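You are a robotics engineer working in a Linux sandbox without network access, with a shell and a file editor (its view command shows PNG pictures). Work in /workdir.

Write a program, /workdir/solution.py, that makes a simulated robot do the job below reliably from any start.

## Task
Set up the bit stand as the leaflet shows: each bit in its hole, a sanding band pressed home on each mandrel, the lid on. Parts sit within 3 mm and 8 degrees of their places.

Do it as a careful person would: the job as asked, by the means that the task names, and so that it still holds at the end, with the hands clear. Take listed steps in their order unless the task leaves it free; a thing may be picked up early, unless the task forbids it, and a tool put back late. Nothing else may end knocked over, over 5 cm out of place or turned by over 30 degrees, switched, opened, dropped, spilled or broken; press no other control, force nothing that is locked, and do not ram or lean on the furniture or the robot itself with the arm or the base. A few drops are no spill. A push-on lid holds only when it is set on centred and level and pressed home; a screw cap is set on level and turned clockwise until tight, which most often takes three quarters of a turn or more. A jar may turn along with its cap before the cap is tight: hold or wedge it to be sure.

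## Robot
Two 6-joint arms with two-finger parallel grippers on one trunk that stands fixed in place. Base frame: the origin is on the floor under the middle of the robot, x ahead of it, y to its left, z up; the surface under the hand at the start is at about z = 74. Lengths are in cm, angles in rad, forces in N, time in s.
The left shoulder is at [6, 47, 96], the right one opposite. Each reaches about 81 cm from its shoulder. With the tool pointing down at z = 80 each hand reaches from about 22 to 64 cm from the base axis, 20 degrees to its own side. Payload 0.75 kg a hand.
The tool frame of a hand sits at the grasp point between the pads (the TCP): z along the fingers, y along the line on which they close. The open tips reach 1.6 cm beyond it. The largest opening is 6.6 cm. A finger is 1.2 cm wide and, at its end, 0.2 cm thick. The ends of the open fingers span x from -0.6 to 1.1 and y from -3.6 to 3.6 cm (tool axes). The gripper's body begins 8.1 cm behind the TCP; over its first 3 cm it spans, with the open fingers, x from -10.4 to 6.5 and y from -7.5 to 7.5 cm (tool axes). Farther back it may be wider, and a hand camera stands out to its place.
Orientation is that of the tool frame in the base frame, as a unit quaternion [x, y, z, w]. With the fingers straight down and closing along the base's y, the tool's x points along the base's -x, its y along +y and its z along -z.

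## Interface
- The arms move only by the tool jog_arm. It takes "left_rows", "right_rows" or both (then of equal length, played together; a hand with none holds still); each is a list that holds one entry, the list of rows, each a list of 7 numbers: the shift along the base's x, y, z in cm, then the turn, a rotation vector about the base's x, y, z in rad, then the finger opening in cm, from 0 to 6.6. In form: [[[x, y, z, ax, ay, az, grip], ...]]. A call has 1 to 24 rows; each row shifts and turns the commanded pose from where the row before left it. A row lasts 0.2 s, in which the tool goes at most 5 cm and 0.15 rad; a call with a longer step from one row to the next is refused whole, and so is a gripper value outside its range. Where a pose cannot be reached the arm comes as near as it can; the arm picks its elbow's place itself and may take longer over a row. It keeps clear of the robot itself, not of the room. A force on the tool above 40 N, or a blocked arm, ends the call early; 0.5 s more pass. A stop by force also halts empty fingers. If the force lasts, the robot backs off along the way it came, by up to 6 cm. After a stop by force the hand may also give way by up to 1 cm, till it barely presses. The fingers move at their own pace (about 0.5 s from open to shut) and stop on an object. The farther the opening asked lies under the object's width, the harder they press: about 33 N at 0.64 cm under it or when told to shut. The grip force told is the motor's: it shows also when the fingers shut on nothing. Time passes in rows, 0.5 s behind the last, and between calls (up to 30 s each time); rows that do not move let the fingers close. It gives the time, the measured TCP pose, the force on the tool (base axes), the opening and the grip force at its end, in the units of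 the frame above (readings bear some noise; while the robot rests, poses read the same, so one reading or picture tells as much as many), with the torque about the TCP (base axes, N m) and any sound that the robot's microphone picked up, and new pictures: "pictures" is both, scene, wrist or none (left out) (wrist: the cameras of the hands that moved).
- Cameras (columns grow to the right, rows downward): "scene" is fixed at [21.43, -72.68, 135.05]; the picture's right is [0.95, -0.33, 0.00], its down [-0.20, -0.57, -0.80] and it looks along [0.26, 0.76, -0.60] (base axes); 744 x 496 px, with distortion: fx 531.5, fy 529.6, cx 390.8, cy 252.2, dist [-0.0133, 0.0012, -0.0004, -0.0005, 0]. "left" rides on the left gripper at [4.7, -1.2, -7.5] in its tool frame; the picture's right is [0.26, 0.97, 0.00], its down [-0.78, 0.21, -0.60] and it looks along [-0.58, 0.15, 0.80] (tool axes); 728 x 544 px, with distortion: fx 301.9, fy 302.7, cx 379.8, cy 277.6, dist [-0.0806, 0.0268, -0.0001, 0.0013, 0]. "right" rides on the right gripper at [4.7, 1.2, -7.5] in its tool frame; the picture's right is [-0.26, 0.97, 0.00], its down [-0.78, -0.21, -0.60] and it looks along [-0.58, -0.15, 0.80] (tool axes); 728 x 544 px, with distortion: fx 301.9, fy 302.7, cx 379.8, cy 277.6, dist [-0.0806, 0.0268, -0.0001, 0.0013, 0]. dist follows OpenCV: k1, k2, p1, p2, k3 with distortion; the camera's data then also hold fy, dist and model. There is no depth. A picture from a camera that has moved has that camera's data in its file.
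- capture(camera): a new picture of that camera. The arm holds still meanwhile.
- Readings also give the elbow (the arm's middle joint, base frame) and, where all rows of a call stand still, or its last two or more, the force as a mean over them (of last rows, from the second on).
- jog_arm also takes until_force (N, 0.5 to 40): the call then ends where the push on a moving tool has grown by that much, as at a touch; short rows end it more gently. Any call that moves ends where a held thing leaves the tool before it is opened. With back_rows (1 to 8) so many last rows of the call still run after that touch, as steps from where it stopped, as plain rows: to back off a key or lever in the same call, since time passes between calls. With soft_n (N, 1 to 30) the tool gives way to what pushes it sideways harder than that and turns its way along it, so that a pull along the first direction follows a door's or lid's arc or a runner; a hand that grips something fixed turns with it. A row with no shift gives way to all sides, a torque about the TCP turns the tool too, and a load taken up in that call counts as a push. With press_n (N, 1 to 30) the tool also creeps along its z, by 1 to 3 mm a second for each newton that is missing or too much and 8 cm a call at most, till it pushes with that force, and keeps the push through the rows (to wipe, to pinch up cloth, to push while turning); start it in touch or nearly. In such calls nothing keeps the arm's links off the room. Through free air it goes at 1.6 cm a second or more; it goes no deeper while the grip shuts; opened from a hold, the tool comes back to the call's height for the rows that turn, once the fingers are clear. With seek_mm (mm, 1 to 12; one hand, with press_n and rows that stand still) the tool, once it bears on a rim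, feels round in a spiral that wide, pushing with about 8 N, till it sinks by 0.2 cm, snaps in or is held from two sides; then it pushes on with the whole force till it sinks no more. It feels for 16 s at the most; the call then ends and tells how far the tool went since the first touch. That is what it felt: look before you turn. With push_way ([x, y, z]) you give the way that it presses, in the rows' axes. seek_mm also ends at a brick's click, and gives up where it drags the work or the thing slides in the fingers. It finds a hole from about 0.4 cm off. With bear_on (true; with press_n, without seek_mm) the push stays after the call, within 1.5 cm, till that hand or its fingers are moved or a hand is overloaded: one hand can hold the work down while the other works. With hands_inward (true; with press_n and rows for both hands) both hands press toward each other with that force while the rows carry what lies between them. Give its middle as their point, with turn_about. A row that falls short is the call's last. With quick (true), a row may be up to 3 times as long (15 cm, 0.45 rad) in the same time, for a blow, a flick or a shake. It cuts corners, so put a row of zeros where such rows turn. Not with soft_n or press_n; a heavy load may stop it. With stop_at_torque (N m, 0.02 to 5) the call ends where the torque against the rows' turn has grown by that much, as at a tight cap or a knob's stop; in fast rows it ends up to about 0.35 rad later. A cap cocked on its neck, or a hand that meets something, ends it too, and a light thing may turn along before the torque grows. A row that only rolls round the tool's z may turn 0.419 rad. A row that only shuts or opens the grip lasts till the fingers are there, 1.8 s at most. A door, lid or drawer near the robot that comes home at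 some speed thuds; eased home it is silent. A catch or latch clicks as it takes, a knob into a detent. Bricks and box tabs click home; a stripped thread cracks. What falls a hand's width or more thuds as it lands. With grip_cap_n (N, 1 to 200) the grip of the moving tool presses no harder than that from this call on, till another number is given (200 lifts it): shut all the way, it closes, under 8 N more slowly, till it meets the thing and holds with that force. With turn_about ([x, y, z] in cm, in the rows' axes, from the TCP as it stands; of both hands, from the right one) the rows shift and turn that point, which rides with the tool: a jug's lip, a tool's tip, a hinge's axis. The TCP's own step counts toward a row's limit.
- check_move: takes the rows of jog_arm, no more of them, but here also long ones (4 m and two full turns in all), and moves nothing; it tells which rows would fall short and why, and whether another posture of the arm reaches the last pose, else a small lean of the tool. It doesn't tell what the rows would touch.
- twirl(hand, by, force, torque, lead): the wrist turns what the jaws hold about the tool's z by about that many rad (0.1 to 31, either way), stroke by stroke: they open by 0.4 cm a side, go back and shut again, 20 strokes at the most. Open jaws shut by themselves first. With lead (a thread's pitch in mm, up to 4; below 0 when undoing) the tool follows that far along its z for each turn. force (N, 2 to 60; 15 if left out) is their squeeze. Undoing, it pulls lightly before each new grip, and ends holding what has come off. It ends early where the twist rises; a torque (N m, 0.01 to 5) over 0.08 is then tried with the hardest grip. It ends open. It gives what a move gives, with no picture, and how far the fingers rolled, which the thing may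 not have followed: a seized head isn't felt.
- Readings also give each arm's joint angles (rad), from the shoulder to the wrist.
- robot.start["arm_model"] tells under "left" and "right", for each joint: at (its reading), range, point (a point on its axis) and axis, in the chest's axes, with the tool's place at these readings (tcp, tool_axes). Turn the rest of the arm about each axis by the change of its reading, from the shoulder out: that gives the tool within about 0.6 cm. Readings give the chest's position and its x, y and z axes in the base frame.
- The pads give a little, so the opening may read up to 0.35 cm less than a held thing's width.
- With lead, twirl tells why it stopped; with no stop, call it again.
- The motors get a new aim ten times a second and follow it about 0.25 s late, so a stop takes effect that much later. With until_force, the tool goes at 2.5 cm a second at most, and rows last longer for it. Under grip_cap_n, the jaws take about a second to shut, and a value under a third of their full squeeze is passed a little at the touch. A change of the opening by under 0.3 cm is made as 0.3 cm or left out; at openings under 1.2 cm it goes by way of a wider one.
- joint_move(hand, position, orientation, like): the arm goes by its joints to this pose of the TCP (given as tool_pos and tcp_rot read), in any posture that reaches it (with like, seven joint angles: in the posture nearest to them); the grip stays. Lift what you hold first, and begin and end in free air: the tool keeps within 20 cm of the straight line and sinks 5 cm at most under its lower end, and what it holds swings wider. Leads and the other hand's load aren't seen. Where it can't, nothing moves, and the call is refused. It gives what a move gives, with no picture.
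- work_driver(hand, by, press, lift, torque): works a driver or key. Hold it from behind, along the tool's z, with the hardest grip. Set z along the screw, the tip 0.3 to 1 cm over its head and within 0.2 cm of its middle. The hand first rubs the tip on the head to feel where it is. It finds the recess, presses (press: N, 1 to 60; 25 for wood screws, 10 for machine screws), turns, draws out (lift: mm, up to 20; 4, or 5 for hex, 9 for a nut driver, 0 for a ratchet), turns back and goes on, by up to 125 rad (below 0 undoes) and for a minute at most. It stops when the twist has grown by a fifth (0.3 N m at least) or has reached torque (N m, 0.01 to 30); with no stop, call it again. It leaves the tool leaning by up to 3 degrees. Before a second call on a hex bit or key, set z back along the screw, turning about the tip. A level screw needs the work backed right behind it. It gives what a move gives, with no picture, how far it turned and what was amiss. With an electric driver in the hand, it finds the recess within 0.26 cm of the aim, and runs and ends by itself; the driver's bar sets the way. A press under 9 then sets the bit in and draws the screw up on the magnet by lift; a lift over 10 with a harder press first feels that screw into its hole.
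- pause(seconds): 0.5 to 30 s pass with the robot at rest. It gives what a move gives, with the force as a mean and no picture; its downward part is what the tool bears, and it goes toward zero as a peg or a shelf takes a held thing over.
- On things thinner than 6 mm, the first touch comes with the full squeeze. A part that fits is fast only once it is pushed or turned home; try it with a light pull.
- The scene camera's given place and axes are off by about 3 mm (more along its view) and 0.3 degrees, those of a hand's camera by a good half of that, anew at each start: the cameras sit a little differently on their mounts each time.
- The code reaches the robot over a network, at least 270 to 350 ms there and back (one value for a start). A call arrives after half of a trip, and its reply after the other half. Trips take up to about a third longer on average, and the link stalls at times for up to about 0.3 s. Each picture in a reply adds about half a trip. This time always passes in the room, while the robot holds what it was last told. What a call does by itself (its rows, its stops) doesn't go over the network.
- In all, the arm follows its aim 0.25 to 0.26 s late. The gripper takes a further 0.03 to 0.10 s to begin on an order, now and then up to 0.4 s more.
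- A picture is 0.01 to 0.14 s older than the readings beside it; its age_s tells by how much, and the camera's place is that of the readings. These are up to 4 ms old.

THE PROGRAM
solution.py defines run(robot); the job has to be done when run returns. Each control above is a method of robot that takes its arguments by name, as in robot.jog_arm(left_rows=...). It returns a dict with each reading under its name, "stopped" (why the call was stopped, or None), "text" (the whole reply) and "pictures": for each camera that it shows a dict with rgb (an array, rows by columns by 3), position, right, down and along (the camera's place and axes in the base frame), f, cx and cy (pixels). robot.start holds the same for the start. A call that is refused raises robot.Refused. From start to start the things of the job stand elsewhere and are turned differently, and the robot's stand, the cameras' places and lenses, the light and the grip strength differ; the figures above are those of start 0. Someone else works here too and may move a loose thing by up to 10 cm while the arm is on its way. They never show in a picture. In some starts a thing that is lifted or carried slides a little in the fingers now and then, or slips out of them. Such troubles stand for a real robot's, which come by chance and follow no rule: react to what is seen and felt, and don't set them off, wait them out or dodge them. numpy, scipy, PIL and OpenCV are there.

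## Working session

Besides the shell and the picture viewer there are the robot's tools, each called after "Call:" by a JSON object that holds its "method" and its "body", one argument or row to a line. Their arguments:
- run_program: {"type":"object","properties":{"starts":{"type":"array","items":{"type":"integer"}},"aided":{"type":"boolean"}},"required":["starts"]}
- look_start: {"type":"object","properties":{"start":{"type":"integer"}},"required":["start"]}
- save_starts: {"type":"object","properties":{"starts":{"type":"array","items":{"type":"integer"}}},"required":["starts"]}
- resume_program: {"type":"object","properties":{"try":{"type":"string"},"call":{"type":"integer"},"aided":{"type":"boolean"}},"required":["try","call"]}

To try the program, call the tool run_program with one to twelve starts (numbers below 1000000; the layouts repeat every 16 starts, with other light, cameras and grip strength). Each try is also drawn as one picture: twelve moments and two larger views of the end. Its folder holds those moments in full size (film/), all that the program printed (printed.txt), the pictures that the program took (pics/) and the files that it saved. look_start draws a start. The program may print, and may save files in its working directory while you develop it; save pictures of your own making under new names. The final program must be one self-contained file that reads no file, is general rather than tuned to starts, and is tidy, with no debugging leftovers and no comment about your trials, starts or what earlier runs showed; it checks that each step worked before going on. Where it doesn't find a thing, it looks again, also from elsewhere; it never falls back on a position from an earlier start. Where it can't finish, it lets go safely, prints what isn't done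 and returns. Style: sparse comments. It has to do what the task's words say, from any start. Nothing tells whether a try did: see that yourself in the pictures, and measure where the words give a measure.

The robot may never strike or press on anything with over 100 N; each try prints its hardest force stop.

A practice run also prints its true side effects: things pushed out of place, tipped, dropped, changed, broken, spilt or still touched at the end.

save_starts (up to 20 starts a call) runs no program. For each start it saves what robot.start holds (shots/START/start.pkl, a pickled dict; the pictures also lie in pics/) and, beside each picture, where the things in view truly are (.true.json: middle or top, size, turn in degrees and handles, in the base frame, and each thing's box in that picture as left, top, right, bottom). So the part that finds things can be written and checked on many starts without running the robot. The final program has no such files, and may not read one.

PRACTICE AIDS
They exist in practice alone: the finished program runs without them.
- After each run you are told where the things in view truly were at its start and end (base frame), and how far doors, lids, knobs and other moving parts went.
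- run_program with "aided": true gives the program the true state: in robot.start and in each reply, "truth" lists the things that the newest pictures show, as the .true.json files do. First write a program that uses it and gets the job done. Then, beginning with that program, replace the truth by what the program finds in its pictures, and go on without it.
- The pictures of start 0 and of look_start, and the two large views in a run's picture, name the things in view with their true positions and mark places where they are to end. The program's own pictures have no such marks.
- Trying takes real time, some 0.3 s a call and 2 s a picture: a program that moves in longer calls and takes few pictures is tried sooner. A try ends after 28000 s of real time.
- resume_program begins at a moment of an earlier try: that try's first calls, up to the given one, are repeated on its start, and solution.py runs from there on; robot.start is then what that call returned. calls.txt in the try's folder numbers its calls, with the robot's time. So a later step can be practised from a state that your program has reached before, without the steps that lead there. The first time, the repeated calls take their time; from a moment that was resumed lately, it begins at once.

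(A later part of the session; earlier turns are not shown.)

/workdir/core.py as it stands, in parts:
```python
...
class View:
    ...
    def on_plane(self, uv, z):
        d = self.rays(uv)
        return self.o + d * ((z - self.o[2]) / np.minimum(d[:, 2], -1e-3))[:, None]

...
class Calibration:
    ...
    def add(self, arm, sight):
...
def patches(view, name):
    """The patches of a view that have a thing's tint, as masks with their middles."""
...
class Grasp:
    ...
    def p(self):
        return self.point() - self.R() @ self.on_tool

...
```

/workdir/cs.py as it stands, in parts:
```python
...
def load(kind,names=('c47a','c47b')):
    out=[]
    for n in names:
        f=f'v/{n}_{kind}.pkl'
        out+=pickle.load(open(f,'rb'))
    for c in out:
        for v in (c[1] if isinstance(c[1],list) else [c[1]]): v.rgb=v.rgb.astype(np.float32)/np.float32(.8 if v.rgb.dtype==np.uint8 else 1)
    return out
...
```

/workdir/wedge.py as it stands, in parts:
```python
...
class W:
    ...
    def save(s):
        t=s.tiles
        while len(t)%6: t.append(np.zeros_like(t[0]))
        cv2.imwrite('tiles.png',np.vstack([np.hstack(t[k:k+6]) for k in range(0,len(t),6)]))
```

Call:
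{"method": "run_program", "body": {
  "starts": [96,97,98,99,102,103,104,105,106,107,108,109]
}}

```text
start 96: the program ran to its end; ended at 2743 s after 1931 calls; force stops 0; side effects: none; picture: runs/082_start96/film.png
truly, at the start (base frame, cm): bit stand base middle [51.6, 4.8, 75.3], turned 120.0 degrees; ceramic flame bit middle [51.1, 24.9, 77.1], turned -92.0 degrees; carbide barrel bit middle [47.3, 32.2, 77.0], turned -92.0 degrees; silicone polisher bit middle [46.9, 21.5, 77.2], turned -92.0 degrees; nylon brush bit middle [51.1, 28.5, 77.1], turned -92.0 degrees; band mandrel middle [47.2, 28.6, 77.0], turned -92.0 degrees; band mandrel middle [47.1, 25.0, 77.0], turned -92.0 degrees; band mandrel middle [51.3, 32.1, 77.0], turned -92.0 degrees; band mandrel middle [50.9, 21.3, 77.0], turned -92.0 degrees; bit stand lid middle [49.9, -31.1, 77.7], turned -84.0 degrees; brown sanding band middle [47.4, -9.2, 74.4], turned -19.0 degrees; yellow sanding band middle [56.0, -18.5, 74.4], turned 22.0 degrees; pink sanding band middle [39.5, -38.1, 75.2], turned 148.0 degrees; blue sanding band middle [63.1, -10.9, 74.4], turned -5.0 degrees; band board middle [46.9, -31.4, 74.6], turned -84.0 degrees; bit board middle [49.1, 26.8, 75.2], turned -92.0 degrees
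truly, at the end (base frame, cm): bit stand base middle [51.6, 4.7, 75.3], turned 120.0 degrees; ceramic flame bit middle [55.6, 1.3, 77.1], turned -143.0 degrees; carbide barrel bit middle [53.9, 4.1, 77.0], turned -55.0 degrees; silicone polisher bit middle [52.2, 7.1, 77.2], turned -137.0 degrees; nylon brush bit middle [50.5, 10.0, 77.1], turned -147.0 degrees; band mandrel middle [50.9, 2.4, 77.0], turned -141.0 degrees; band mandrel middle [52.7, -0.6, 77.0], turned -137.0 degrees; band mandrel middle [47.5, 8.3, 77.0], turned -133.0 degrees; band mandrel middle [49.3, 5.4, 77.0], turned -115.0 degrees; bit stand lid middle [51.5, 4.8, 78.8], turned -60.0 degrees; brown sanding band middle [52.6, -0.6, 78.3], turned 113.0 degrees; yellow sanding band middle [50.9, 2.3, 78.3], turned 115.0 degrees; pink sanding band middle [49.3, 5.5, 78.3], turned 80.0 degrees; blue sanding band middle [47.4, 8.2, 78.3], turned 128.0 degrees; band board middle [46.9, -31.4, 74.6], turned -84.0 degrees; bit board middle [49.5, 26.6, 75.2], turned -91.0 degrees
The bit stand is set up.

start 97: the program ran to its end; ended at 4050 s after 1863 calls; force stops 0; side effects: none; picture: runs/082_start97/film.png
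truly, at the start (base frame, cm): bit stand base middle [45.7, 3.4, 75.3], turned 119.0 degrees; ceramic flame bit middle [52.6, 30.5, 77.1], turned -84.0 degrees; carbide barrel bit middle [47.8, 37.2, 77.0], turned -84.0 degrees; silicone polisher bit middle [48.9, 26.5, 77.2], turned -84.0 degrees; nylon brush bit middle [52.1, 34.1, 77.1], turned -84.0 degrees; band mandrel middle [48.2, 33.6, 77.0], turned -84.0 degrees; band mandrel middle [48.6, 30.1, 77.0], turned -84.0 degrees; band mandrel middle [51.8, 37.6, 77.0], turned -84.0 degrees; band mandrel middle [53.0, 26.9, 77.0], turned -84.0 degrees; bit stand lid middle [53.6, -24.8, 77.7], turned 75.0 degrees; brown sanding band middle [57.4, -7.3, 74.4], turned 48.0 degrees; yellow sanding band middle [45.9, -9.4, 74.4], turned 26.0 degrees; pink sanding band middle [33.9, -7.6, 74.4], turned -2.0 degrees; blue sanding band middle [30.9, -34.2, 74.4], turned -70.0 degrees; band board middle [51.0, -21.8, 74.6], turned -90.0 degrees; bit board middle [50.4, 32.1, 75.2], turned -84.0 degrees
truly, at the end (base frame, cm): bit stand base middle [45.7, 3.4, 75.3], turned 119.0 degrees; ceramic flame bit middle [52.8, 30.4, 77.1], turned -83.0 degrees; carbide barrel bit middle [48.0, 37.1, 77.0], turned -83.0 degrees; silicone polisher bit middle [49.2, 26.5, 77.2], turned -83.0 degrees; nylon brush bit middle [52.3, 34.0, 77.1], turned -83.0 degrees; band mandrel middle [41.7, 7.1, 77.0], turned -149.0 degrees; bit stand lid middle [53.6, -24.8, 77.7], turned 75.0 degrees; yellow sanding band middle [45.0, 1.0, 78.3], turned 117.0 degrees; pink sanding band middle [22.8, -6.3, 74.4], turned 136.0 degrees; blue sanding band middle [30.9, -34.2, 74.4], turned -70.0 degrees; bit board middle [50.6, 32.0, 75.2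], turned -83.0 degrees; band board middle [51.0, -21.8, 74.6], turned -90.0 degrees
Trying again: the pink band is not where it was.
Trying again: not to be seen: pink.
Trying again: not to be seen: pink.
Trying again: not to be seen: pink.
Trying again: not to be seen: pink.
Trying again: not to be seen: pink.
Trying again: not to be seen: pink.
Trying again: not to be seen: pink.
Trying again: not to be seen: pink.
Trying again: not to be seen: pink.
Trying again: not to be seen: pink.
Trying again: not to be seen: pink.
Stopping: not to be seen: pink.
Not done: pink, blue, flame, carbide, polisher, brush, lid.

start 98: the program ran to its end; ended at 3996 s after 2769 calls; force stops 0; side effects: none; picture: runs/082_start98/film.png
truly, at the start (base frame, cm): bit stand base middle [53.4, 8.6, 75.3], turned -123.0 degrees; ceramic flame bit middle [56.7, 31.0, 77.1], turned -91.0 degrees; carbide barrel bit middle [52.8, 38.2, 77.0], turned -91.0 degrees; silicone polisher bit middle [52.6, 27.5, 77.2], turned -91.0 degrees; nylon brush bit middle [56.7, 34.6, 77.1], turned -91.0 degrees; band mandrel middle [52.8, 34.6, 77.0], turned -91.0 degrees; band mandrel middle [52.7, 31.0, 77.0], turned -91.0 degrees; band mandrel middle [56.8, 38.2, 77.0], turned -91.0 degrees; band mandrel middle [56.6, 27.4, 77.0], turned -91.0 degrees; bit stand lid middle [60.1, -15.4, 77.7], turned 64.0 degrees; brown sanding band middle [39.1, -13.8, 74.4], turned -52.0 degrees; yellow sanding band middle [48.3, -38.5, 74.4], turned -68.0 degrees; pink sanding band middle [48.7, -18.6, 75.2], turned 170.0 degrees; blue sanding band middle [36.2, -7.1, 74.4], turned 115.0 degrees
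truly, at the end (base frame, cm): bit stand base middle [53.4, 8.6, 75.3], turned -123.0 degrees; ceramic flame bit middle [54.8, 13.8, 77.1], turned -115.0 degrees; carbide barrel bit middle [52.8, 11.0, 77.0], turned -122.0 degrees; silicone polisher bit middle [51.0, 8.2, 77.2], turned -129.0 degrees; nylon brush bit middle [49.1, 5.3, 77.1], turned -128.0 degrees; band mandrel middle [55.7, 9.1, 77.0], turned -146.0 degrees; band mandrel middle [57.6, 11.9, 77.0], turned -126.0 degrees; band mandrel middle [52.0, 3.4, 77.0], turned -115.0 degrees; band mandrel middle [53.9, 6.3, 77.0], turned -116.0 degrees; bit stand lid middle [53.4, 8.7, 78.8], turned 57.0 degrees; brown sanding band middle [57.6, 11.9, 78.3], turned 118.0 degrees; yellow sanding band middle [55.6, 9.2, 78.3], turned 14.0 degrees; pink sanding band middle [53.9, 6.4, 78.3], turned -75.0 degrees; blue sanding band middle [51.9, 3.4, 78.3], turned 81.0 degrees; bit board middle [54.6, 32.7, 75.2], turned -89.0 degrees; band board middle [56.0, -21.8, 74.6], turned -90.0 degrees
Trying again: the mandrel came up with the blue band.
The bit stand is set up.

start 99: the program ran to its end; ended at 2814 s after 1882 calls; force stops 0; side effects: none; picture: runs/082_start99/film.png
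truly, at the start (base frame, cm): bit stand base middle [50.9, 5.3, 75.3], turned -91.0 degrees; ceramic flame bit middle [52.2, 24.4, 77.1], turned -106.0 degrees; carbide barrel bit middle [50.3, 32.4, 77.0], turned -106.0 degrees; silicone polisher bit middle [47.4, 22.0, 77.2], turned -106.0 degrees; nylon brush bit middle [53.2, 27.9, 77.1], turned -106.0 degrees; band mandrel middle [49.4, 28.9, 77.0], turned -106.0 degrees; band mandrel middle [48.4, 25.5, 77.0], turned -106.0 degrees; band mandrel middle [54.2, 31.3, 77.0], turned -106.0 degrees; band mandrel middle [51.3, 20.9, 77.0], turned -106.0 degrees; bit stand lid middle [53.9, -20.9, 77.7], turned 61.0 degrees; brown sanding band middle [55.2, -40.5, 74.4], turned 71.0 degrees; yellow sanding band middle [41.3, 0.2, 74.4], turned -133.0 degrees; pink sanding band middle [44.5, -7.6, 74.4], turned -68.0 degrees; blue sanding band middle [50.3, -36.0, 74.4], turned 80.0 degrees; bit board middle [50.8, 26.7, 75.2], turned -106.0 degrees; band board middle [50.1, -25.2, 74.6], turned -95.0 degrees
truly, at the end (base frame, cm): bit stand base middle [50.8, 5.3, 75.3], turned -91.0 degrees; ceramic flame bit middle [49.3, 10.4, 77.1], turned -140.0 degrees; carbide barrel bit middle [49.2, 7.0, 77.0], turned -127.0 degrees; silicone polisher bit middle [49.1, 3.6, 77.2], turned -122.0 degrees; nylon brush bit middle [49.1, 0.3, 77.1], turned -142.0 degrees; band mandrel middle [52.5, 7.0, 77.0], turned -139.0 degrees; band mandrel middle [52.6, 10.4, 77.0], turned -122.0 degrees; band mandrel middle [52.5, 3.6, 77.0], turned -138.0 degrees; bit stand lid middle [50.9, 5.4, 78.8], turned 89.0 degrees; brown sanding band middle [52.6, 10.5, 78.3], turned 11.0 degrees; yellow sanding band middle [52.5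, 7.1, 78.3], turned 93.0 degrees; pink sanding band middle [52.5, 3.6, 78.3], turned 128.0 degrees; bit board middle [51.1, 26.5, 75.2], turned -103.0 degrees; band board middle [50.1, -25.2, 74.6], turned -95.0 degrees
The bit stand is set up.

start 102: the program ran to its end; ended at 3092 s after 2236 calls; force stops 0; side effects: none; picture: runs/082_start102/film.png
truly, at the start (base frame, cm): bit stand base middle [48.1, 2.4, 75.3], turned 8.0 degrees; ceramic flame bit middle [51.7, 25.7, 77.1], turned -81.0 degrees; silicone polisher bit middle [48.2, 21.5, 77.2], turned -81.0 degrees; nylon brush bit middle [51.0, 29.3, 77.1], turned -81.0 degrees; band mandrel middle [47.1, 28.6, 77.0], turned -81.0 degrees; band mandrel middle [47.7, 25.0, 77.0], turned -81.0 degrees; band mandrel middle [50.5, 32.8, 77.0], turned -81.0 degrees; band mandrel middle [52.2, 22.1, 77.0], turned -81.0 degrees; bit stand lid middle [53.3, -26.4, 77.7], turned -88.0 degrees; brown sanding band middle [43.1, -39.6, 74.4], turned 111.0 degrees; yellow sanding band middle [46.9, -17.7, 75.2], turned -7.0 degrees; pink sanding band middle [43.2, -16.0, 74.6], turned -2.0 degrees; blue sanding band middle [51.4, -11.8, 74.4], turned 26.0 degrees; band board middle [50.3, -26.5, 74.6], turned -88.0 degrees; bit board middle [49.4, 27.1, 75.2], turned -81.0 degrees
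truly, at the end (base frame, cm): bit stand base middle [48.1, 2.4, 75.3], turned 8.0 degrees; ceramic flame bit middle [43.2, 0.0, 77.1], turned -132.0 degrees; carbide barrel bit middle [46.6, 0.4, 77.0], turned -147.0 degrees; silicone polisher bit middle [50.0, 1.0, 77.1], turned -123.0 degrees; nylon brush bit middle [53.4, 1.4, 77.1], turned -139.0 degrees; band mandrel middle [46.1, 3.9, 77.0], turned -133.0 degrees; band mandrel middle [42.7, 3.4, 77.0], turned -131.0 degrees; band mandrel middle [52.9, 4.9, 77.0], turned -142.0 degrees; band mandrel middle [49.5, 4.3, 77.0], turned -133.0 degrees; bit stand lid middle [48.1, 2.4, 78.8], turned 8.0 degrees; brown sanding band middle [42.7, 3.4, 78.3], turned 119.0 degrees; yellow sanding band middle [46.1, 3.9, 78.3], turned 0.0 degrees; pink sanding band middle [49.4, 4.3, 78.3], turned -29.0 degrees; blue sanding band middle [52.9, 4.9, 78.3], turned 152.0 degrees; bit board middle [49.7, 27.0, 75.2], turned -81.0 degrees; band board middle [50.3, -26.5, 74.6], turned -88.0 degrees
The bit stand is set up.

start 103: the program ran to its end; ended at 2760 s after 1892 calls; force stops 0; side effects: none; picture: runs/082_start103/film.png
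truly, at the start (base frame, cm): bit stand base middle [46.6, 13.7, 75.3], turned 139.0 degrees; ceramic flame bit middle [51.3, 33.9, 77.1], turned -97.0 degrees; carbide barrel bit middle [48.1, 41.5, 77.0], turned -97.0 degrees; silicone polisher bit middle [46.8, 30.9, 77.2], turned -97.0 degrees; nylon brush bit middle [51.7, 37.6, 77.1], turned -97.0 degrees; band mandrel middle [47.7, 38.0, 77.0], turned -97.0 degrees; band mandrel middle [47.3, 34.4, 77.0], turned -97.0 degrees; band mandrel middle [52.1, 41.1, 77.0], turned -97.0 degrees; band mandrel middle [50.9, 30.4, 77.0], turned -97.0 degrees; bit stand lid middle [53.4, -22.2, 77.7], turned -62.0 degrees; brown sanding band middle [58.0, 7.2, 74.4], turned -76.0 degrees; yellow sanding band middle [50.2, -1.1, 74.4], turned -91.0 degrees; pink sanding band middle [50.4, 1.8, 74.4], turned 8.0 degrees; blue sanding band middle [54.5, 0.8, 74.4], turned -159.0 degrees; bit board middle [49.5, 35.9, 75.2], turned -97.0 degrees; band board middle [48.7, -17.1, 74.6], turned -92.0 degrees
truly, at the end (base frame, cm): bit stand base middle [46.6, 13.7, 75.3], turned 139.0 degrees; carbide barrel bit middle [49.0, 13.9, 77.0], turned -128.0 degrees; silicone polisher bit middle [46.5, 16.1, 77.2], turned -116.0 degrees; nylon brush bit middle [43.9, 18.3, 77.1], turned -134.0 degrees; band mandrel middle [46.7, 11.4, 77.0], turned -123.0 degrees; band mandrel middle [49.3, 9.0, 77.0], turned -122.0 degrees; band mandrel middle [41.6, 15.7, 77.0], turned -128.0 degrees; band mandrel middle [44.2, 13.5, 77.0], turned -124.0 degrees; bit stand lid middle [46.6, 13.8, 78.8], turned -41.0 degrees; brown sanding band middle [49.3, 9.0, 78.3], turned 128.0 degrees; yellow sanding band middle [46.7, 11.4, 78.3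], turned 169.0 degrees; pink sanding band middle [44.2, 13.4, 78.3], turned 141.0 degrees; blue sanding band middle [41.5, 15.7, 78.3], turned 7.0 degrees; bit board middle [50.4, 35.8, 75.2], turned -98.0 degrees; band board middle [48.7, -17.1, 74.6], turned -92.0 degrees
Trying again: the fingers got no good hold of the flame.
The bit stand is set up.

start 104: the program ran to its end; ended at 3175 s after 2137 calls; force stops 0; side effects: none; picture: runs/082_start104/film.png
truly, at the start (base frame, cm): bit stand base middle [51.9, 15.9, 75.3], turned 145.0 degrees; ceramic flame bit middle [55.0, 34.8, 77.1], turned -96.0 degrees; carbide barrel bit middle [51.8, 42.4, 77.0], turned -96.0 degrees; silicone polisher bit middle [50.6, 31.7, 77.2], turned -96.0 degrees; nylon brush bit middle [55.4, 38.4, 77.1], turned -96.0 degrees; band mandrel middle [51.4, 38.8, 77.0], turned -96.0 degrees; band mandrel middle [51.1, 35.2, 77.0], turned -96.0 degrees; band mandrel middle [55.8, 42.0, 77.0], turned -96.0 degrees; band mandrel middle [54.7, 31.2, 77.0], turned -96.0 degrees; bit stand lid middle [54.1, -13.8, 77.7], turned 72.0 degrees; brown sanding band middle [55.3, 4.1, 74.4], turned 74.0 degrees; yellow sanding band middle [43.3, -1.4, 74.4], turned 123.0 degrees; pink sanding band middle [46.0, -19.2, 75.2], turned -109.0 degrees; blue sanding band middle [49.8, 0.1, 74.4], turned -86.0 degrees; bit board middle [53.2, 36.8, 75.2], turned -96.0 degrees; bit stand leaflet middle [76.2, 13.6, 87.3], turned -88.0 degrees
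truly, at the end (base frame, cm): bit stand base middle [51.9, 15.9, 75.3], turned 145.0 degrees; ceramic flame bit middle [57.0, 14.4, 77.1], turned -121.0 degrees; carbide barrel bit middle [54.3, 16.3, 77.0], turned -110.0 degrees; silicone polisher bit middle [51.5, 18.3, 77.1], turned -110.0 degrees; nylon brush bit middle [48.7, 20.3, 77.1], turned -103.0 degrees; band mandrel middle [52.3, 13.6, 77.0], turned -117.0 degrees; band mandrel middle [55.0, 11.6, 77.0], turned -122.0 degrees; band mandrel middle [49.5, 15.6, 77.0], turned -132.0 degrees; bit stand lid middle [51.9, 15.9, 78.8], turned 144.0 degrees; brown sanding band middle [55.0, 11.7, 78.3], turned 104.0 degrees; yellow sanding band middle [52.2, 13.6, 78.3], turned 105.0 degrees; pink sanding band middle [49.5, 15.6, 78.3], turned 54.0 degrees; blue sanding band middle [46.7, 17.5, 78.3], turned 45.0 degrees; bit board middle [54.1, 36.4, 75.2], turned -97.0 degrees; band board middle [51.0, -16.8, 74.6], turned -90.0 degrees
Trying again: no mandrel is to be seen under the brown band.
The bit stand is set up.

start 105: the program ran to its end; ended at 4127 s after 2978 calls; force stops 1, the hardest at 40 N; side effects: none; picture: runs/082_start105/film.png
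truly, at the start (base frame, cm): bit stand base middle [51.7, 1.0, 75.3], turned -164.0 degrees; ceramic flame bit middle [52.8, 24.9, 77.1], turned -92.0 degrees; carbide barrel bit middle [49.0, 32.2, 77.0], turned -92.0 degrees; silicone polisher bit middle [48.6, 21.4, 77.2], turned -92.0 degrees; nylon brush bit middle [52.9, 28.5, 77.1], turned -92.0 degrees; band mandrel middle [48.9, 28.6, 77.0], turned -92.0 degrees; band mandrel middle [48.8, 25.0, 77.0], turned -92.0 degrees; band mandrel middle [53.0, 32.1, 77.0], turned -92.0 degrees; band mandrel middle [52.7, 21.3, 77.0], turned -92.0 degrees; bit stand lid middle [53.6, -27.5, 77.7], turned -89.0 degrees; brown sanding band middle [60.0, -14.3, 74.4], turned 28.0 degrees; yellow sanding band middle [40.6, 16.8, 74.4], turned 99.0 degrees; pink sanding band middle [63.3, -33.2, 74.4], turned 139.0 degrees; blue sanding band middle [55.2, -8.6, 74.4], turned 145.0 degrees; bit board middle [50.8, 26.7, 75.2], turned -92.0 degrees; band board middle [50.6, -27.5, 74.6], turned -89.0 degrees
truly, at the end (base frame, cm): bit stand base middle [51.6, 1.0, 75.3], turned -164.0 degrees; ceramic flame bit middle [56.1, 4.0, 77.1], turned -141.0 degrees; carbide barrel bit middle [52.8, 3.1, 77.0], turned -151.0 degrees; silicone polisher bit middle [49.6, 2.1, 77.2], turned -130.0 degrees; nylon brush bit middle [46.2, 1.3, 77.1], turned -137.0 degrees; band mandrel middle [53.8, -0.2, 77.0], turned -160.0 degrees; band mandrel middle [57.0, 0.7, 77.0], turned -161.0 degrees; band mandrel middle [47.2, -2.0, 77.0], turned -158.0 degrees; band mandrel middle [50.4, -1.1, 77.0], turned -117.0 degrees; bit stand lid middle [51.6, 0.9, 78.8], turned 16.0 degrees; brown sanding band middle [56.9, 0.8, 78.3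], turned 13.0 degrees; yellow sanding band middle [53.8, -0.3, 78.3], turned 118.0 degrees; pink sanding band middle [50.4, -1.2, 78.3], turned -7.0 degrees; blue sanding band middle [47.2, -2.1, 78.3], turned 5.0 degrees; bit board middle [51.2, 26.5, 75.2], turned -94.0 degrees; band board middle [50.6, -27.5, 74.6], turned -89.0 degrees
The bit stand is set up.

start 106: the program ran to its end; ended at 2631 s after 1781 calls; force stops 1, the hardest at 40 N; side effects: none; picture: runs/082_start106/film.png
truly, at the start (base frame, cm): bit stand base middle [51.6, 4.3, 75.3], turned 58.0 degrees; ceramic flame bit middle [52.3, 25.7, 77.1], turned -89.0 degrees; silicone polisher bit middle [48.3, 22.0, 77.2], turned -89.0 degrees; nylon brush bit middle [52.2, 29.3, 77.1], turned -89.0 degrees; band mandrel middle [48.2, 29.2, 77.0], turned -89.0 degrees; band mandrel middle [48.3, 25.6, 77.0], turned -89.0 degrees; band mandrel middle [52.1, 32.9, 77.0], turned -89.0 degrees; band mandrel middle [52.4, 22.1, 77.0], turned -89.0 degrees; bit stand lid middle [47.1, -32.9, 77.6], turned 179.0 degrees; brown sanding band middle [42.1, -11.3, 74.4], turned 123.0 degrees; yellow sanding band middle [37.8, -18.6, 74.4], turned -124.0 degrees; pink sanding band middle [57.2, -7.2, 74.4], turned -80.0 degrees; blue sanding band middle [41.0, -2.6, 74.4], turned -77.0 degrees; bit board middle [50.2, 27.4, 75.2], turned -89.0 degrees; band board middle [52.3, -26.8, 74.6], turned -94.0 degrees; bit stand leaflet middle [74.2, 4.6, 87.3], turned -93.0 degrees
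truly, at the end (base frame, cm): bit stand base middle [51.6, 4.3, 75.3], turned 58.0 degrees; ceramic flame bit middle [50.3, -0.9, 77.1], turned -154.0 degrees; carbide barrel bit middle [52.1, 2.0, 77.0], turned -149.0 degrees; silicone polisher bit middle [53.9, 4.8, 77.2], turned -140.0 degrees; nylon brush bit middle [55.8, 7.7, 77.1], turned -135.0 degrees; band mandrel middle [49.2, 3.8, 77.0], turned -146.0 degrees; band mandrel middle [47.4, 0.9, 77.0], turned -137.0 degrees; band mandrel middle [52.9, 9.6, 77.0], turned -127.0 degrees; band mandrel middle [51.1, 6.7, 77.0], turned -126.0 degrees; bit stand lid middle [51.7, 4.4, 78.8], turned -122.0 degrees; brown sanding band middle [47.4, 0.8, 78.3], turned 74.0 degrees; yellow sanding band middle [49.2, 3.9, 78.3], turned 139.0 degrees; pink sanding band middle [51.0, 6.7, 78.3], turned 143.0 degrees; blue sanding band middle [52.8, 9.6, 78.3], turned 148.0 degrees; bit board middle [50.7, 27.1, 75.2], turned -89.0 degrees; band board middle [52.3, -26.8, 74.6], turned -94.0 degrees
Trying again: the fingers got no good hold of the brown band.
The bit stand is set up.

start 107: the program ran to its end; ended at 3167 s after 2208 calls; force stops 0; side effects: none; picture: runs/082_start107/film.png
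truly, at the start (base frame, cm): bit stand base middle [46.8, 11.3, 75.3], turned -92.0 degrees; ceramic flame bit middle [53.0, 29.8, 77.1], turned -81.0 degrees; carbide barrel bit middle [47.9, 36.3, 77.0], turned -81.0 degrees; silicone polisher bit middle [49.6, 25.6, 77.2], turned -81.0 degrees; nylon brush bit middle [52.4, 33.4, 77.1], turned -81.0 degrees; band mandrel middle [48.5, 32.7, 77.0], turned -81.0 degrees; band mandrel middle [49.1, 29.2, 77.0], turned -81.0 degrees; band mandrel middle [51.9, 36.9, 77.0], turned -81.0 degrees; band mandrel middle [53.6, 26.2, 77.0], turned -81.0 degrees; bit stand lid middle [53.2, -27.9, 77.7], turned 77.0 degrees; brown sanding band middle [50.3, -6.4, 74.4], turned -155.0 degrees; yellow sanding band middle [55.5, 13.3, 74.4], turned 97.0 degrees; pink sanding band middle [46.9, -6.3, 74.4], turned -55.0 degrees; blue sanding band middle [45.5, -12.8, 74.4], turned -23.0 degrees; bit board middle [50.7, 31.3, 75.2], turned -81.0 degrees; band board middle [48.7, -26.3, 74.6], turned -89.0 degrees
truly, at the end (base frame, cm): bit stand base middle [46.8, 11.4, 75.3], turned -92.0 degrees; ceramic flame bit middle [45.2, 16.5, 77.1], turned -123.0 degrees; carbide barrel bit middle [45.1, 13.1, 77.0], turned -120.0 degrees; silicone polisher bit middle [45.0, 9.7, 77.1], turned -122.0 degrees; nylon brush bit middle [44.9, 6.4, 77.1], turned -139.0 degrees; band mandrel middle [48.5, 13.0, 77.0], turned -127.0 degrees; band mandrel middle [48.6, 16.4, 77.0], turned -115.0 degrees; band mandrel middle [48.3, 6.2, 77.0], turned -122.0 degrees; band mandrel middle [48.4, 9.7, 77.0], turned -122.0 degrees; bit stand lid middle [46.8, 11.4, 78.8], turned 88.0 degrees; brown sanding band middle [48.6, 16.4, 78.3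], turned 126.0 degrees; yellow sanding band middle [48.4, 13.1, 78.3], turned 76.0 degrees; pink sanding band middle [48.3, 9.7, 78.3], turned 130.0 degrees; blue sanding band middle [48.2, 6.2, 78.3], turned 130.0 degrees; band board middle [48.7, -26.3, 74.6], turned -89.0 degrees; bit board middle [51.3, 31.2, 75.2], turned -81.0 degrees
Trying again: the base is not to be seen.
Trying again: the brown band is not where it was.
The bit stand is set up.

start 108: the program ran to its end; ended at 3694 s after 2612 calls; force stops 1, the hardest at 40 N; side effects: none; picture: runs/082_start108/film.png
truly, at the start (base frame, cm): bit stand base middle [51.1, 0.0, 75.3], turned -96.0 degrees; ceramic flame bit middle [51.6, 30.1, 77.1], turned -87.0 degrees; carbide barrel bit middle [47.3, 37.1, 77.0], turned -87.0 degrees; silicone polisher bit middle [47.8, 26.3, 77.2], turned -87.0 degrees; nylon brush bit middle [51.4, 33.7, 77.1], turned -87.0 degrees; band mandrel middle [47.5, 33.5, 77.0], turned -87.0 degrees; band mandrel middle [47.6, 29.9, 77.0], turned -87.0 degrees; band mandrel middle [51.3, 37.3, 77.0], turned -87.0 degrees; band mandrel middle [51.8, 26.5, 77.0], turned -87.0 degrees; bit stand lid middle [55.5, -25.7, 77.7], turned 165.0 degrees; brown sanding band middle [59.7, -4.6, 74.4], turned -137.0 degrees; yellow sanding band middle [54.1, 14.9, 74.4], turned -15.0 degrees; pink sanding band middle [34.8, -31.0, 74.4], turned 125.0 degrees; blue sanding band middle [30.9, -37.9, 74.4], turned -155.0 degrees; bit board middle [49.6, 31.8, 75.2], turned -87.0 degrees; band board middle [51.0, -21.8, 74.6], turned -90.0 degrees
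truly, at the end (base frame, cm): bit stand base middle [51.1, 0.0, 75.3], turned -96.0 degrees; ceramic flame bit middle [49.9, 5.3, 77.1], turned -140.0 degrees; carbide barrel bit middle [49.6, 1.9, 77.0], turned -53.0 degrees; silicone polisher bit middle [49.3, -1.5, 77.1], turned -151.0 degrees; nylon brush bit middle [48.9, -5.0, 77.1], turned -74.0 degrees; band mandrel middle [53.0, 1.6, 77.0], turned -44.0 degrees; band mandrel middle [53.3, 4.9, 77.0], turned -47.0 degrees; band mandrel middle [52.3, -5.3, 77.0], turned -101.0 degrees; band mandrel middle [52.6, -1.9, 77.0], turned -51.0 degrees; bit stand lid middle [51.1, 0.0, 78.8], turned -96.0 degrees; brown sanding band middle [53.2, 5.0, 78.3], turned 18.0 degrees; yellow sanding band middle [53.0, 1.7, 78.3], turned 133.0 degrees; pink sanding band middle [52.5, -1.9, 78.3], turned 111.0 degrees; blue sanding band middle [52.3, -5.4, 78.3], turned 122.0 degrees; bit board middle [50.8, 32.7, 75.2], turned -88.0 degrees; band board middle [51.0, -21.8, 74.6], turned -90.0 degrees
Trying again: the fingers got no good hold of the mandrel.
Trying again: the fingers got no good hold of the mandrel.
Trying again: the board came up with the mandrel.
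Trying again: the fingers got no good hold of the mandrel.
Trying again: the fingers do not get round the mandrel.
Trying again: the mandrel is not where it was.
Trying again: the fingers do not get round the mandrel.
Trying again: the fingers got no good hold of the yellow band.
The bit stand is set up.

start 109: the program ran to its end; ended at 3971 s after 2614 calls; force stops 0; side effects: none; picture: runs/082_start109/film.png
truly, at the start (base frame, cm): bit stand base middle [48.9, 5.2, 75.3], turned 37.0 degrees; ceramic flame bit middle [54.2, 25.0, 77.1], turned -86.0 degrees; carbide barrel bit middle [49.6, 31.8, 77.0], turned -86.0 degrees; silicone polisher bit middle [50.4, 21.1, 77.2], turned -86.0 degrees; nylon brush bit middle [53.8, 28.6, 77.1], turned -86.0 degrees; band mandrel middle [49.9, 28.2, 77.0], turned -86.0 degrees; band mandrel middle [50.2, 24.7, 77.0], turned -86.0 degrees; band mandrel middle [53.6, 32.1, 77.0], turned -86.0 degrees; band mandrel middle [54.5, 21.4, 77.0], turned -86.0 degrees; bit stand lid middle [55.2, -33.1, 77.7], turned 103.0 degrees; brown sanding band middle [50.2, -7.3, 74.4], turned 3.0 degrees; yellow sanding band middle [33.1, -17.7, 74.4], turned 8.0 degrees; pink sanding band middle [60.4, -8.6, 74.4], turned 17.0 degrees; blue sanding band middle [36.5, -36.0, 74.4], turned -180.0 degrees; bit board middle [52.0, 26.6, 75.2], turned -86.0 degrees; band board middle [52.6, -27.9, 74.6], turned -94.0 degrees
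truly, at the end (base frame, cm): bit stand base middle [48.9, 5.2, 75.3], turned 37.0 degrees; ceramic flame bit middle [45.8, 0.8, 77.1], turned -136.0 degrees; carbide barrel bit middle [48.5, 2.8, 77.0], turned -159.0 degrees; silicone polisher bit middle [51.2, 4.8, 77.2], turned -162.0 degrees; nylon brush bit middle [54.0, 6.9, 77.1], turned -118.0 degrees; band mandrel middle [46.4, 5.6, 77.0], turned -159.0 degrees; band mandrel middle [43.7, 3.5, 77.0], turned -130.0 degrees; band mandrel middle [51.9, 9.6, 77.0], turned -134.0 degrees; band mandrel middle [49.3, 7.6, 77.0], turned -123.0 degrees; bit stand lid middle [48.9, 5.3, 78.8], turned -143.0 degrees; brown sanding band middle [43.7, 3.5, 78.3], turned 124.0 degrees; yellow sanding band middle [46.4, 5.6, 78.3], turned 127.0 degrees; pink sanding band middle [49.3, 7.6, 78.3], turned 140.0 degrees; blue sanding band middle [51.9, 9.6, 78.3], turned -107.0 degrees; bit board middle [43.0, 25.4, 75.2], turned -62.0 degrees; band board middle [52.6, -27.9, 74.6], turned -94.0 degrees
Trying again: the blue band is not where it was.
Trying again: the fingers got no good hold of the carbide.
Trying again: the fingers got no good hold of the carbide.
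Trying again: the board came up with the carbide.
Trying again: the board came up with the carbide.
Trying again: the carbide has slipped out of the fingers.
Trying again: the board came up with the carbide.
Trying again: the board came up with the carbide.
Trying again: the fingers got no good hold of the carbide.
Trying again: the polisher is not where it was.
Trying again: the fingers got no good hold of the polisher.
The bit stand is set up.
```

```bash
cd /workdir; grep -n "NEAR\b" src/*.py | cut -c1-190; grep -n "FAR\b" src/a_*.py src/f_*.py| cut -c1-190; head -c 1500 runs/082_start97/calls.txt | head -5; ls runs/082_start97 runs/082_start97/film; ls runs/082_start97/pics | wc -l
```

```text
src/c_view.py:40:        out = cv2.remap(image, m[0], m[1], cv2.INTER_LINEAR, borderMode=cv2.BORDER_REPLICATE)
src/f_find.py:3:NEAR, FAR, SIDE = 27.0, 66.0, 52.0
src/f_find.py:5:GRID = np.stack(np.meshgrid(np.arange(NEAR - 6, FAR + 10, CELL), np.arange(-SIDE, SIDE, CELL), indexing='ij'), -1)
src/f_find.py:19:    return view.sample(uv), seen & (GRID[..., 0] > NEAR) & (GRID[..., 0] < FAR + 2)
src/f_find.py:185:        if NEAR < t[0] < FAR + 6 and abs(t[1]) < SIDE and overlap(view, knob, knob.V + t, patch) > 0.5:
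src/g_scene.py:240:                if NEAR - 3 < point[0] < FAR + 3 and abs(point[1]) < SIDE and norm(point - view.o) < 50:
src/g_scene.py:256:            for way in (yaw, yaw + np.pi) if NEAR - 4 < point[0] < FAR and self.margin(point) > 0 else ():
src/h_handling.py:136:            if self.gaps(points, blocks)[0].min() > 2.5 and points[:, 0].min() > NEAR and self.room(p, tool, 2.4, blocks) > 0:
src/f_find.py:3:NEAR, FAR, SIDE = 27.0, 66.0, 52.0
src/f_find.py:5:GRID = np.stack(np.meshgrid(np.arange(NEAR - 6, FAR + 10, CELL), np.arange(-SIDE, SIDE, CELL), indexing='ij'), -1)
src/f_find.py:11:    return np.where(np.abs(points[..., 1] - 5) < 27, points[..., 0] - FAR - 0.3 * (points[..., 2] - TABLE), -10)
src/f_find.py:19:    return view.sample(uv), seen & (GRID[..., 0] > NEAR) & (GRID[..., 0] < FAR + 2)
src/f_find.py:185:        if NEAR < t[0] < FAR + 6 and abs(t[1]) < SIDE and overlap(view, knob, knob.V + t, patch) > 0.5:
1 4.6 s jog_arm
2 9.3 s jog_arm
3 10.4 s jog_arm
4 16.1 s jog_arm
5 21.0 s jog_arm
runs/082_start97:
calls.txt
film
film.png
pics
printed.txt
solution.py

runs/082_start97/film:
00_0s.png
01_92s.png
02_203s.png
03_389s.png
04_730s.png
05_1000s.png
06_1371s.png
07_1885s.png
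08_2578s.png
09_3011s.png
10_3519s.png
11_4050s.png
1096
```

View /workdir/runs/082_start97/film.png

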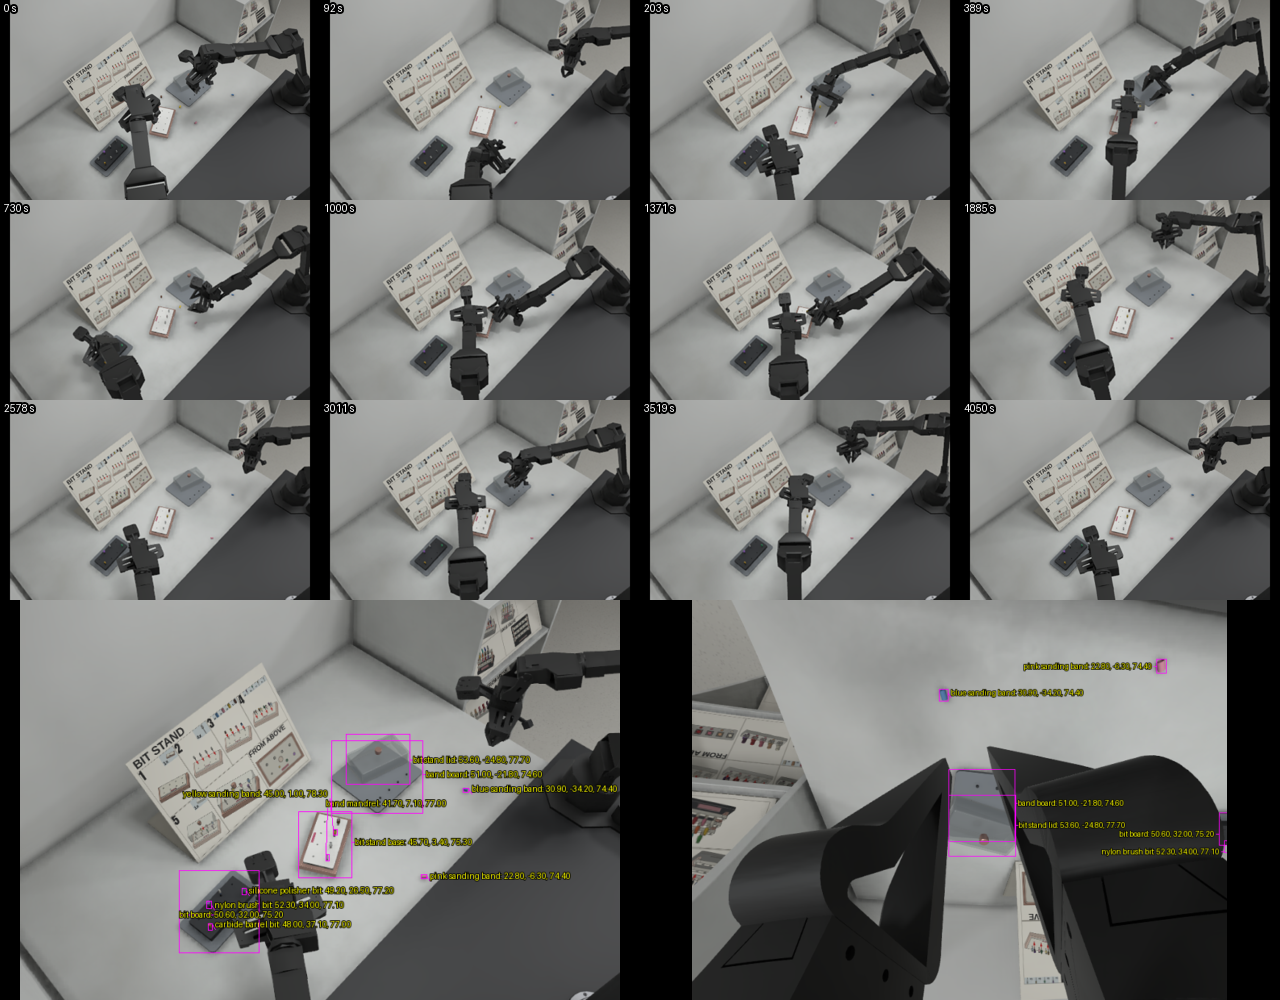

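```bash
cd /workdir && cat src/f_find.py | head -75; ls runs/082_start97/pics | head -4; cat runs/082_start97/pics/$(ls runs/082_start97/pics | grep json | head -1)
```

```text
# ---------------------------------------------------------------- finding things

NEAR, FAR, SIDE = 27.0, 66.0, 52.0
CELL = 0.4
GRID = np.stack(np.meshgrid(np.arange(NEAR - 6, FAR + 10, CELL), np.arange(-SIDE, SIDE, CELL), indexing='ij'), -1)
FOOTPRINT = {'base': (8, 4.6), 'board': (9, 5.5), 'tray': (9.5, 8.5), 'lid': (7.55, 4.15)}


def beyond_wall(points):
    """How far points reach into the leaflet's place at the back of the table."""
    return np.where(np.abs(points[..., 1] - 5) < 27, points[..., 0] - FAR - 0.3 * (points[..., 2] - TABLE), -10)


def top_view(view, z):
    """The picture laid flat at a height, and where it shows the table's working part."""
    X = np.dstack([GRID, np.full(GRID.shape[:2], z)])
    uv = view.pix(X)
    seen = view.sees(uv.reshape(-1, 2)).reshape(uv.shape[:2]) & (unit(X - view.o) @ view.R[:, 2] > 0.55)
    return view.sample(uv), seen & (GRID[..., 0] > NEAR) & (GRID[..., 0] < FAR + 2)


def find_flat(view, kind):
    """Likely places of the base, the bit board or the band tray, best first."""
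    rgb, seen = top_view(view, TABLE + {'base': 1.8, 'board': 1.5, 'tray': TRAY}[kind])
    grey = rgb.mean(-1) + 1
    if kind == 'base':
        mark = np.clip(((rgb[..., 0] - rgb[..., 1:].mean(-1)) / grey - 0.04) / 0.1, 0, 1)
    else:
        share = grey / np.percentile(grey[seen], 70) if seen.any() else grey
        dark = np.clip((0.5 - share) / 0.15, 0, 1)
        mark = dark if kind == 'board' else np.clip((0.85 - share) / 0.1, 0, 1) - dark
    a, b = (7.2, 3.4) if kind == 'board' else FOOTPRINT[kind]
    s = np.arange(-36, 37) * CELL
    found = []
    for yaw in np.arange(0, np.pi, np.pi / 36):
        x, y = np.moveaxis(np.stack(np.meshgrid(s, s, indexing='ij'), -1) @ rz(yaw)[:2, :2], -1, 0)
        out = np.maximum(np.abs(x) - a, np.abs(y) - b)
        inside = (out < 0) & (out > (-1.0 if kind == 'base' else -3.0))
        around = (out > 0.6) & (out < 2.5) | (out < -2) & (kind == 'base')
        means = []
        for zone in (inside, around):
            total, count = (cv2.filter2D(np.float32(m), -1, np.float32(zone / zone.sum()), borderType=cv2.BORDER_CONSTANT)
                            for m in (mark * seen, seen))
            means.append(total / np.maximum(count, 0.6 if zone is inside else 0.3))
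        score = means[0] - means[1]
        k = np.unravel_index(score.argmax(), score.shape)
        found.append((score[k], np.r_[GRID[k], TABLE], yaw))
    score, t, yaw = max(found, key=lambda f: f[0])
    if score < 0.15:
        return []
    ways = {'base': 2, 'board': 1, 'tray': 4}[kind]
    return [Thing(kind, t, rz(yaw + 2 * np.pi * k / ways)) for k in range(ways)]


def label_shown(view, t, R):
    """How much pinker the deck is where the label should be than across from it."""
    spots = np.c_[np.linspace(-1.2, 1.2, 7), np.full(7, -3.1), np.full(7, DECK)]
    pink = []
    for side in (1, -1):
        uv = view.pix(spots * [1, side, 1] @ R.T + t)
        rgb = view.sample(uv)[view.sees(uv)]
        pink.append(np.median((rgb[:, 0] - rgb[:, 1]) / (rgb.mean(1) + 1)) if len(rgb) > 1 else 0.12)
    return pink[0] - pink[1]


def pegs_shown(view, t, R):
    """How many of the tray's pegs show as dark spots."""
    count = 0
    for at in PEGS:
        uv = view.pix(np.vstack([[*at, 1.1], ring(0.9, TRAY, at, 8)]) @ R.T + t)
        grey = view.sample(uv).mean(1)
        count += view.sees(uv).all() and grey[0] < 0.85 * np.median(grey[1:])
    return count


000_left.json
000_left.png
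000_right.json
000_right.png
{"position": [30.37, 21.45, 114.56], "right": [-0.2533, 0.9673, 0.0115], "down": [0.7832, 0.1981, 0.5893], "along": [0.5678, 0.1583, -0.8079], "f": 301.9, "cx": 379.8, "cy": 277.6, "fy": 302.7, "dist": [-0.0806, 0.0268, -0.0001, 0.0013, 0], "model": "radial", "age_s": 0.042}
```

```bash
cd /workdir && cat > u44.py <<'EOF'
import sys,glob,json,numpy as np,cv2
from PIL import Image
from core import *
np.set_printoptions(precision=1,suppress=True)
run,colour,lo,hi=sys.argv[1],sys.argv[2],int(sys.argv[3]),int(sys.argv[4])
T={int(l.split()[0]):l.split()[1] for l in open(f'runs/{run}/calls.txt')}
for f in sorted(glob.glob(f'runs/{run}/pics/*_right.png'),key=lambda f:int(f.split('/')[-1].split('_')[0])):
    n=int(f.split('/')[-1].split('_')[0])
    if not lo<=n<=hi: continue
    j=json.load(open(f[:-3]+'json')); j['rgb']=np.array(Image.open(f).convert('RGB'))
    px=j['rgb'][:180:4,::4].reshape(-1,3); gain=190/np.median(px[px.sum(1)>np.percentile(px.sum(1),40)],axis=0)
    v=View(j,np.array([j[k] for k in('right','down','along')]).T,np.array(j['position']),gain)
    P=[v.on_plane(m,74.4)[0][:2] for p,m in patches(v,colour)]
    print(n,T.get(n),v.o,[p for p in P if p[0]<40 and abs(p[1]+7)<10])
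EOF
python u44.py 082_start97 pink 0 1500 | awk 'NF>5' | grep array | head -70 | cut -c1-120
```

```text
0 None [ 29.6  -6.7 110.3] [array([32.9, -6.4])]
14 55.8 [33.9 -9.8 94.2] [array([33.6, -7.8])]
24 95.7 [34.8  1.8 97.9] [array([33.7, -7.3])]
72 271.4 [36.3 -6.5 96.4] [array([34.3, -7.4])]
84 298.4 [49.5 -4.2 93.5] [array([33.3, -7. ])]
618 1006.5 [ 47.8 -15.3  83.1] [array([33.3, -6.4])]
632 1021.6 [ 48.2 -15.2  79.8] [array([33.6, -7.3])]
741 1174.9 [43.2 -4.1 90.5] [array([33.4, -7.3])]
787 1245.2 [ 48.2 -16.6  85.9] [array([33.4, -6.6])]
1029 1652.0 [ 30.  -13.5  91.4] [array([33.6, -6.7])]
1032 1661.3 [ 32.3 -17.6  82.2] [array([23.2, -5.9])]
1051 1719.0 [ 31.  -14.8  94.9] [array([22.2, -5.3])]
1055 1729.9 [ 25.9 -12.3 103.3] [array([22.3, -5. ])]
1059 1741.1 [ 20.7 -15.9 100.1] [array([22.2, -5.2])]
1086 1814.9 [ 34.3 -27.4 100.1] [array([22.1, -4.5])]
1166 2043.7 [ 41.3 -13.9 100.3] [array([21.8, -5.3])]
1174 2068.7 [ 33.8 -42.6  99.9] [array([22.5, -3.7])]
1198 2134.1 [ 39.6 -13.5 100. ] [array([21.9, -5.3])]
1223 2210.9 [ 39.5 -13.5 100.2] [array([21.9, -5.3])]
1227 2223.5 [ 37.1 -30.6 103.8] [array([22.1, -4.3])]
1249 2284.3 [ 34.4 -27.6 100.3] [array([22.1, -4.5])]
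1310 2461.2 [ 32.5 -29.3 108.2] [array([22. , -4.3])]
1330 2520.4 [ 41.2 -15.1 103.9] [array([21.9, -5.2])]
1337 2542.6 [ 43.5 -19.9  98.6] [array([21.5, -5.1])]
1397 2714.9 [ 41.2 -13.9 100.2] [array([21.9, -5.3])]
1401 2724.2 [ 35.9 -28.7 100.3] [array([22.1, -4.4])]
1409 2749.8 [34.1 -8.6 98.3] [array([22.1, -5.5])]
1457 2884.1 [ 39.4 -13.4 100.3] [array([21.9, -5.4])]
1461 2892.6 [ 35.8 -28.7 100.2] [array([22.1, -4.4])]
1480 2948.3 [ 39.5 -17.2  98.8] [array([22.1, -5.1])]
1485 2965.3 [ 26.9 -25.7  97.6] [array([22.6, -4.7])]
```

```bash
cd /workdir; python - <<'EOF'
import json,glob
seen=set()
for f in sorted(glob.glob('shots/*/pics/*scene.true.json')+glob.glob('shots/*/*scene.true.json')):
    j=json.load(open(f)); T=j if isinstance(j,list) else j.get('things',j)
    for t in T:
        if 'leaflet' in t['name'] and tuple(t['centre']) not in seen: seen.add(tuple(t['centre'])); print(t['centre'],t['size'],t['yaw'],t.get('tilt'))
EOF
```

```text
[74.2, 4.6, 87.3] [42.0, 19.3, 26.5] -93.0 0
[76.8, 9.4, 87.3] [42.0, 19.3, 26.5] -93.0 0
```

```bash
cd /workdir && python - <<'EOF'
from PIL import Image
a=Image.open('runs/082_start97/pics/1059_right.png'); b=Image.open('runs/082_start97/pics/000_scene.png')
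W=Image.new('RGB',(a.width+b.width,a.height)); W.paste(a,(0,0)); W.paste(b,(a.width,0)); W.save('v/a.png')
EOF
```

```text
(no output)
```

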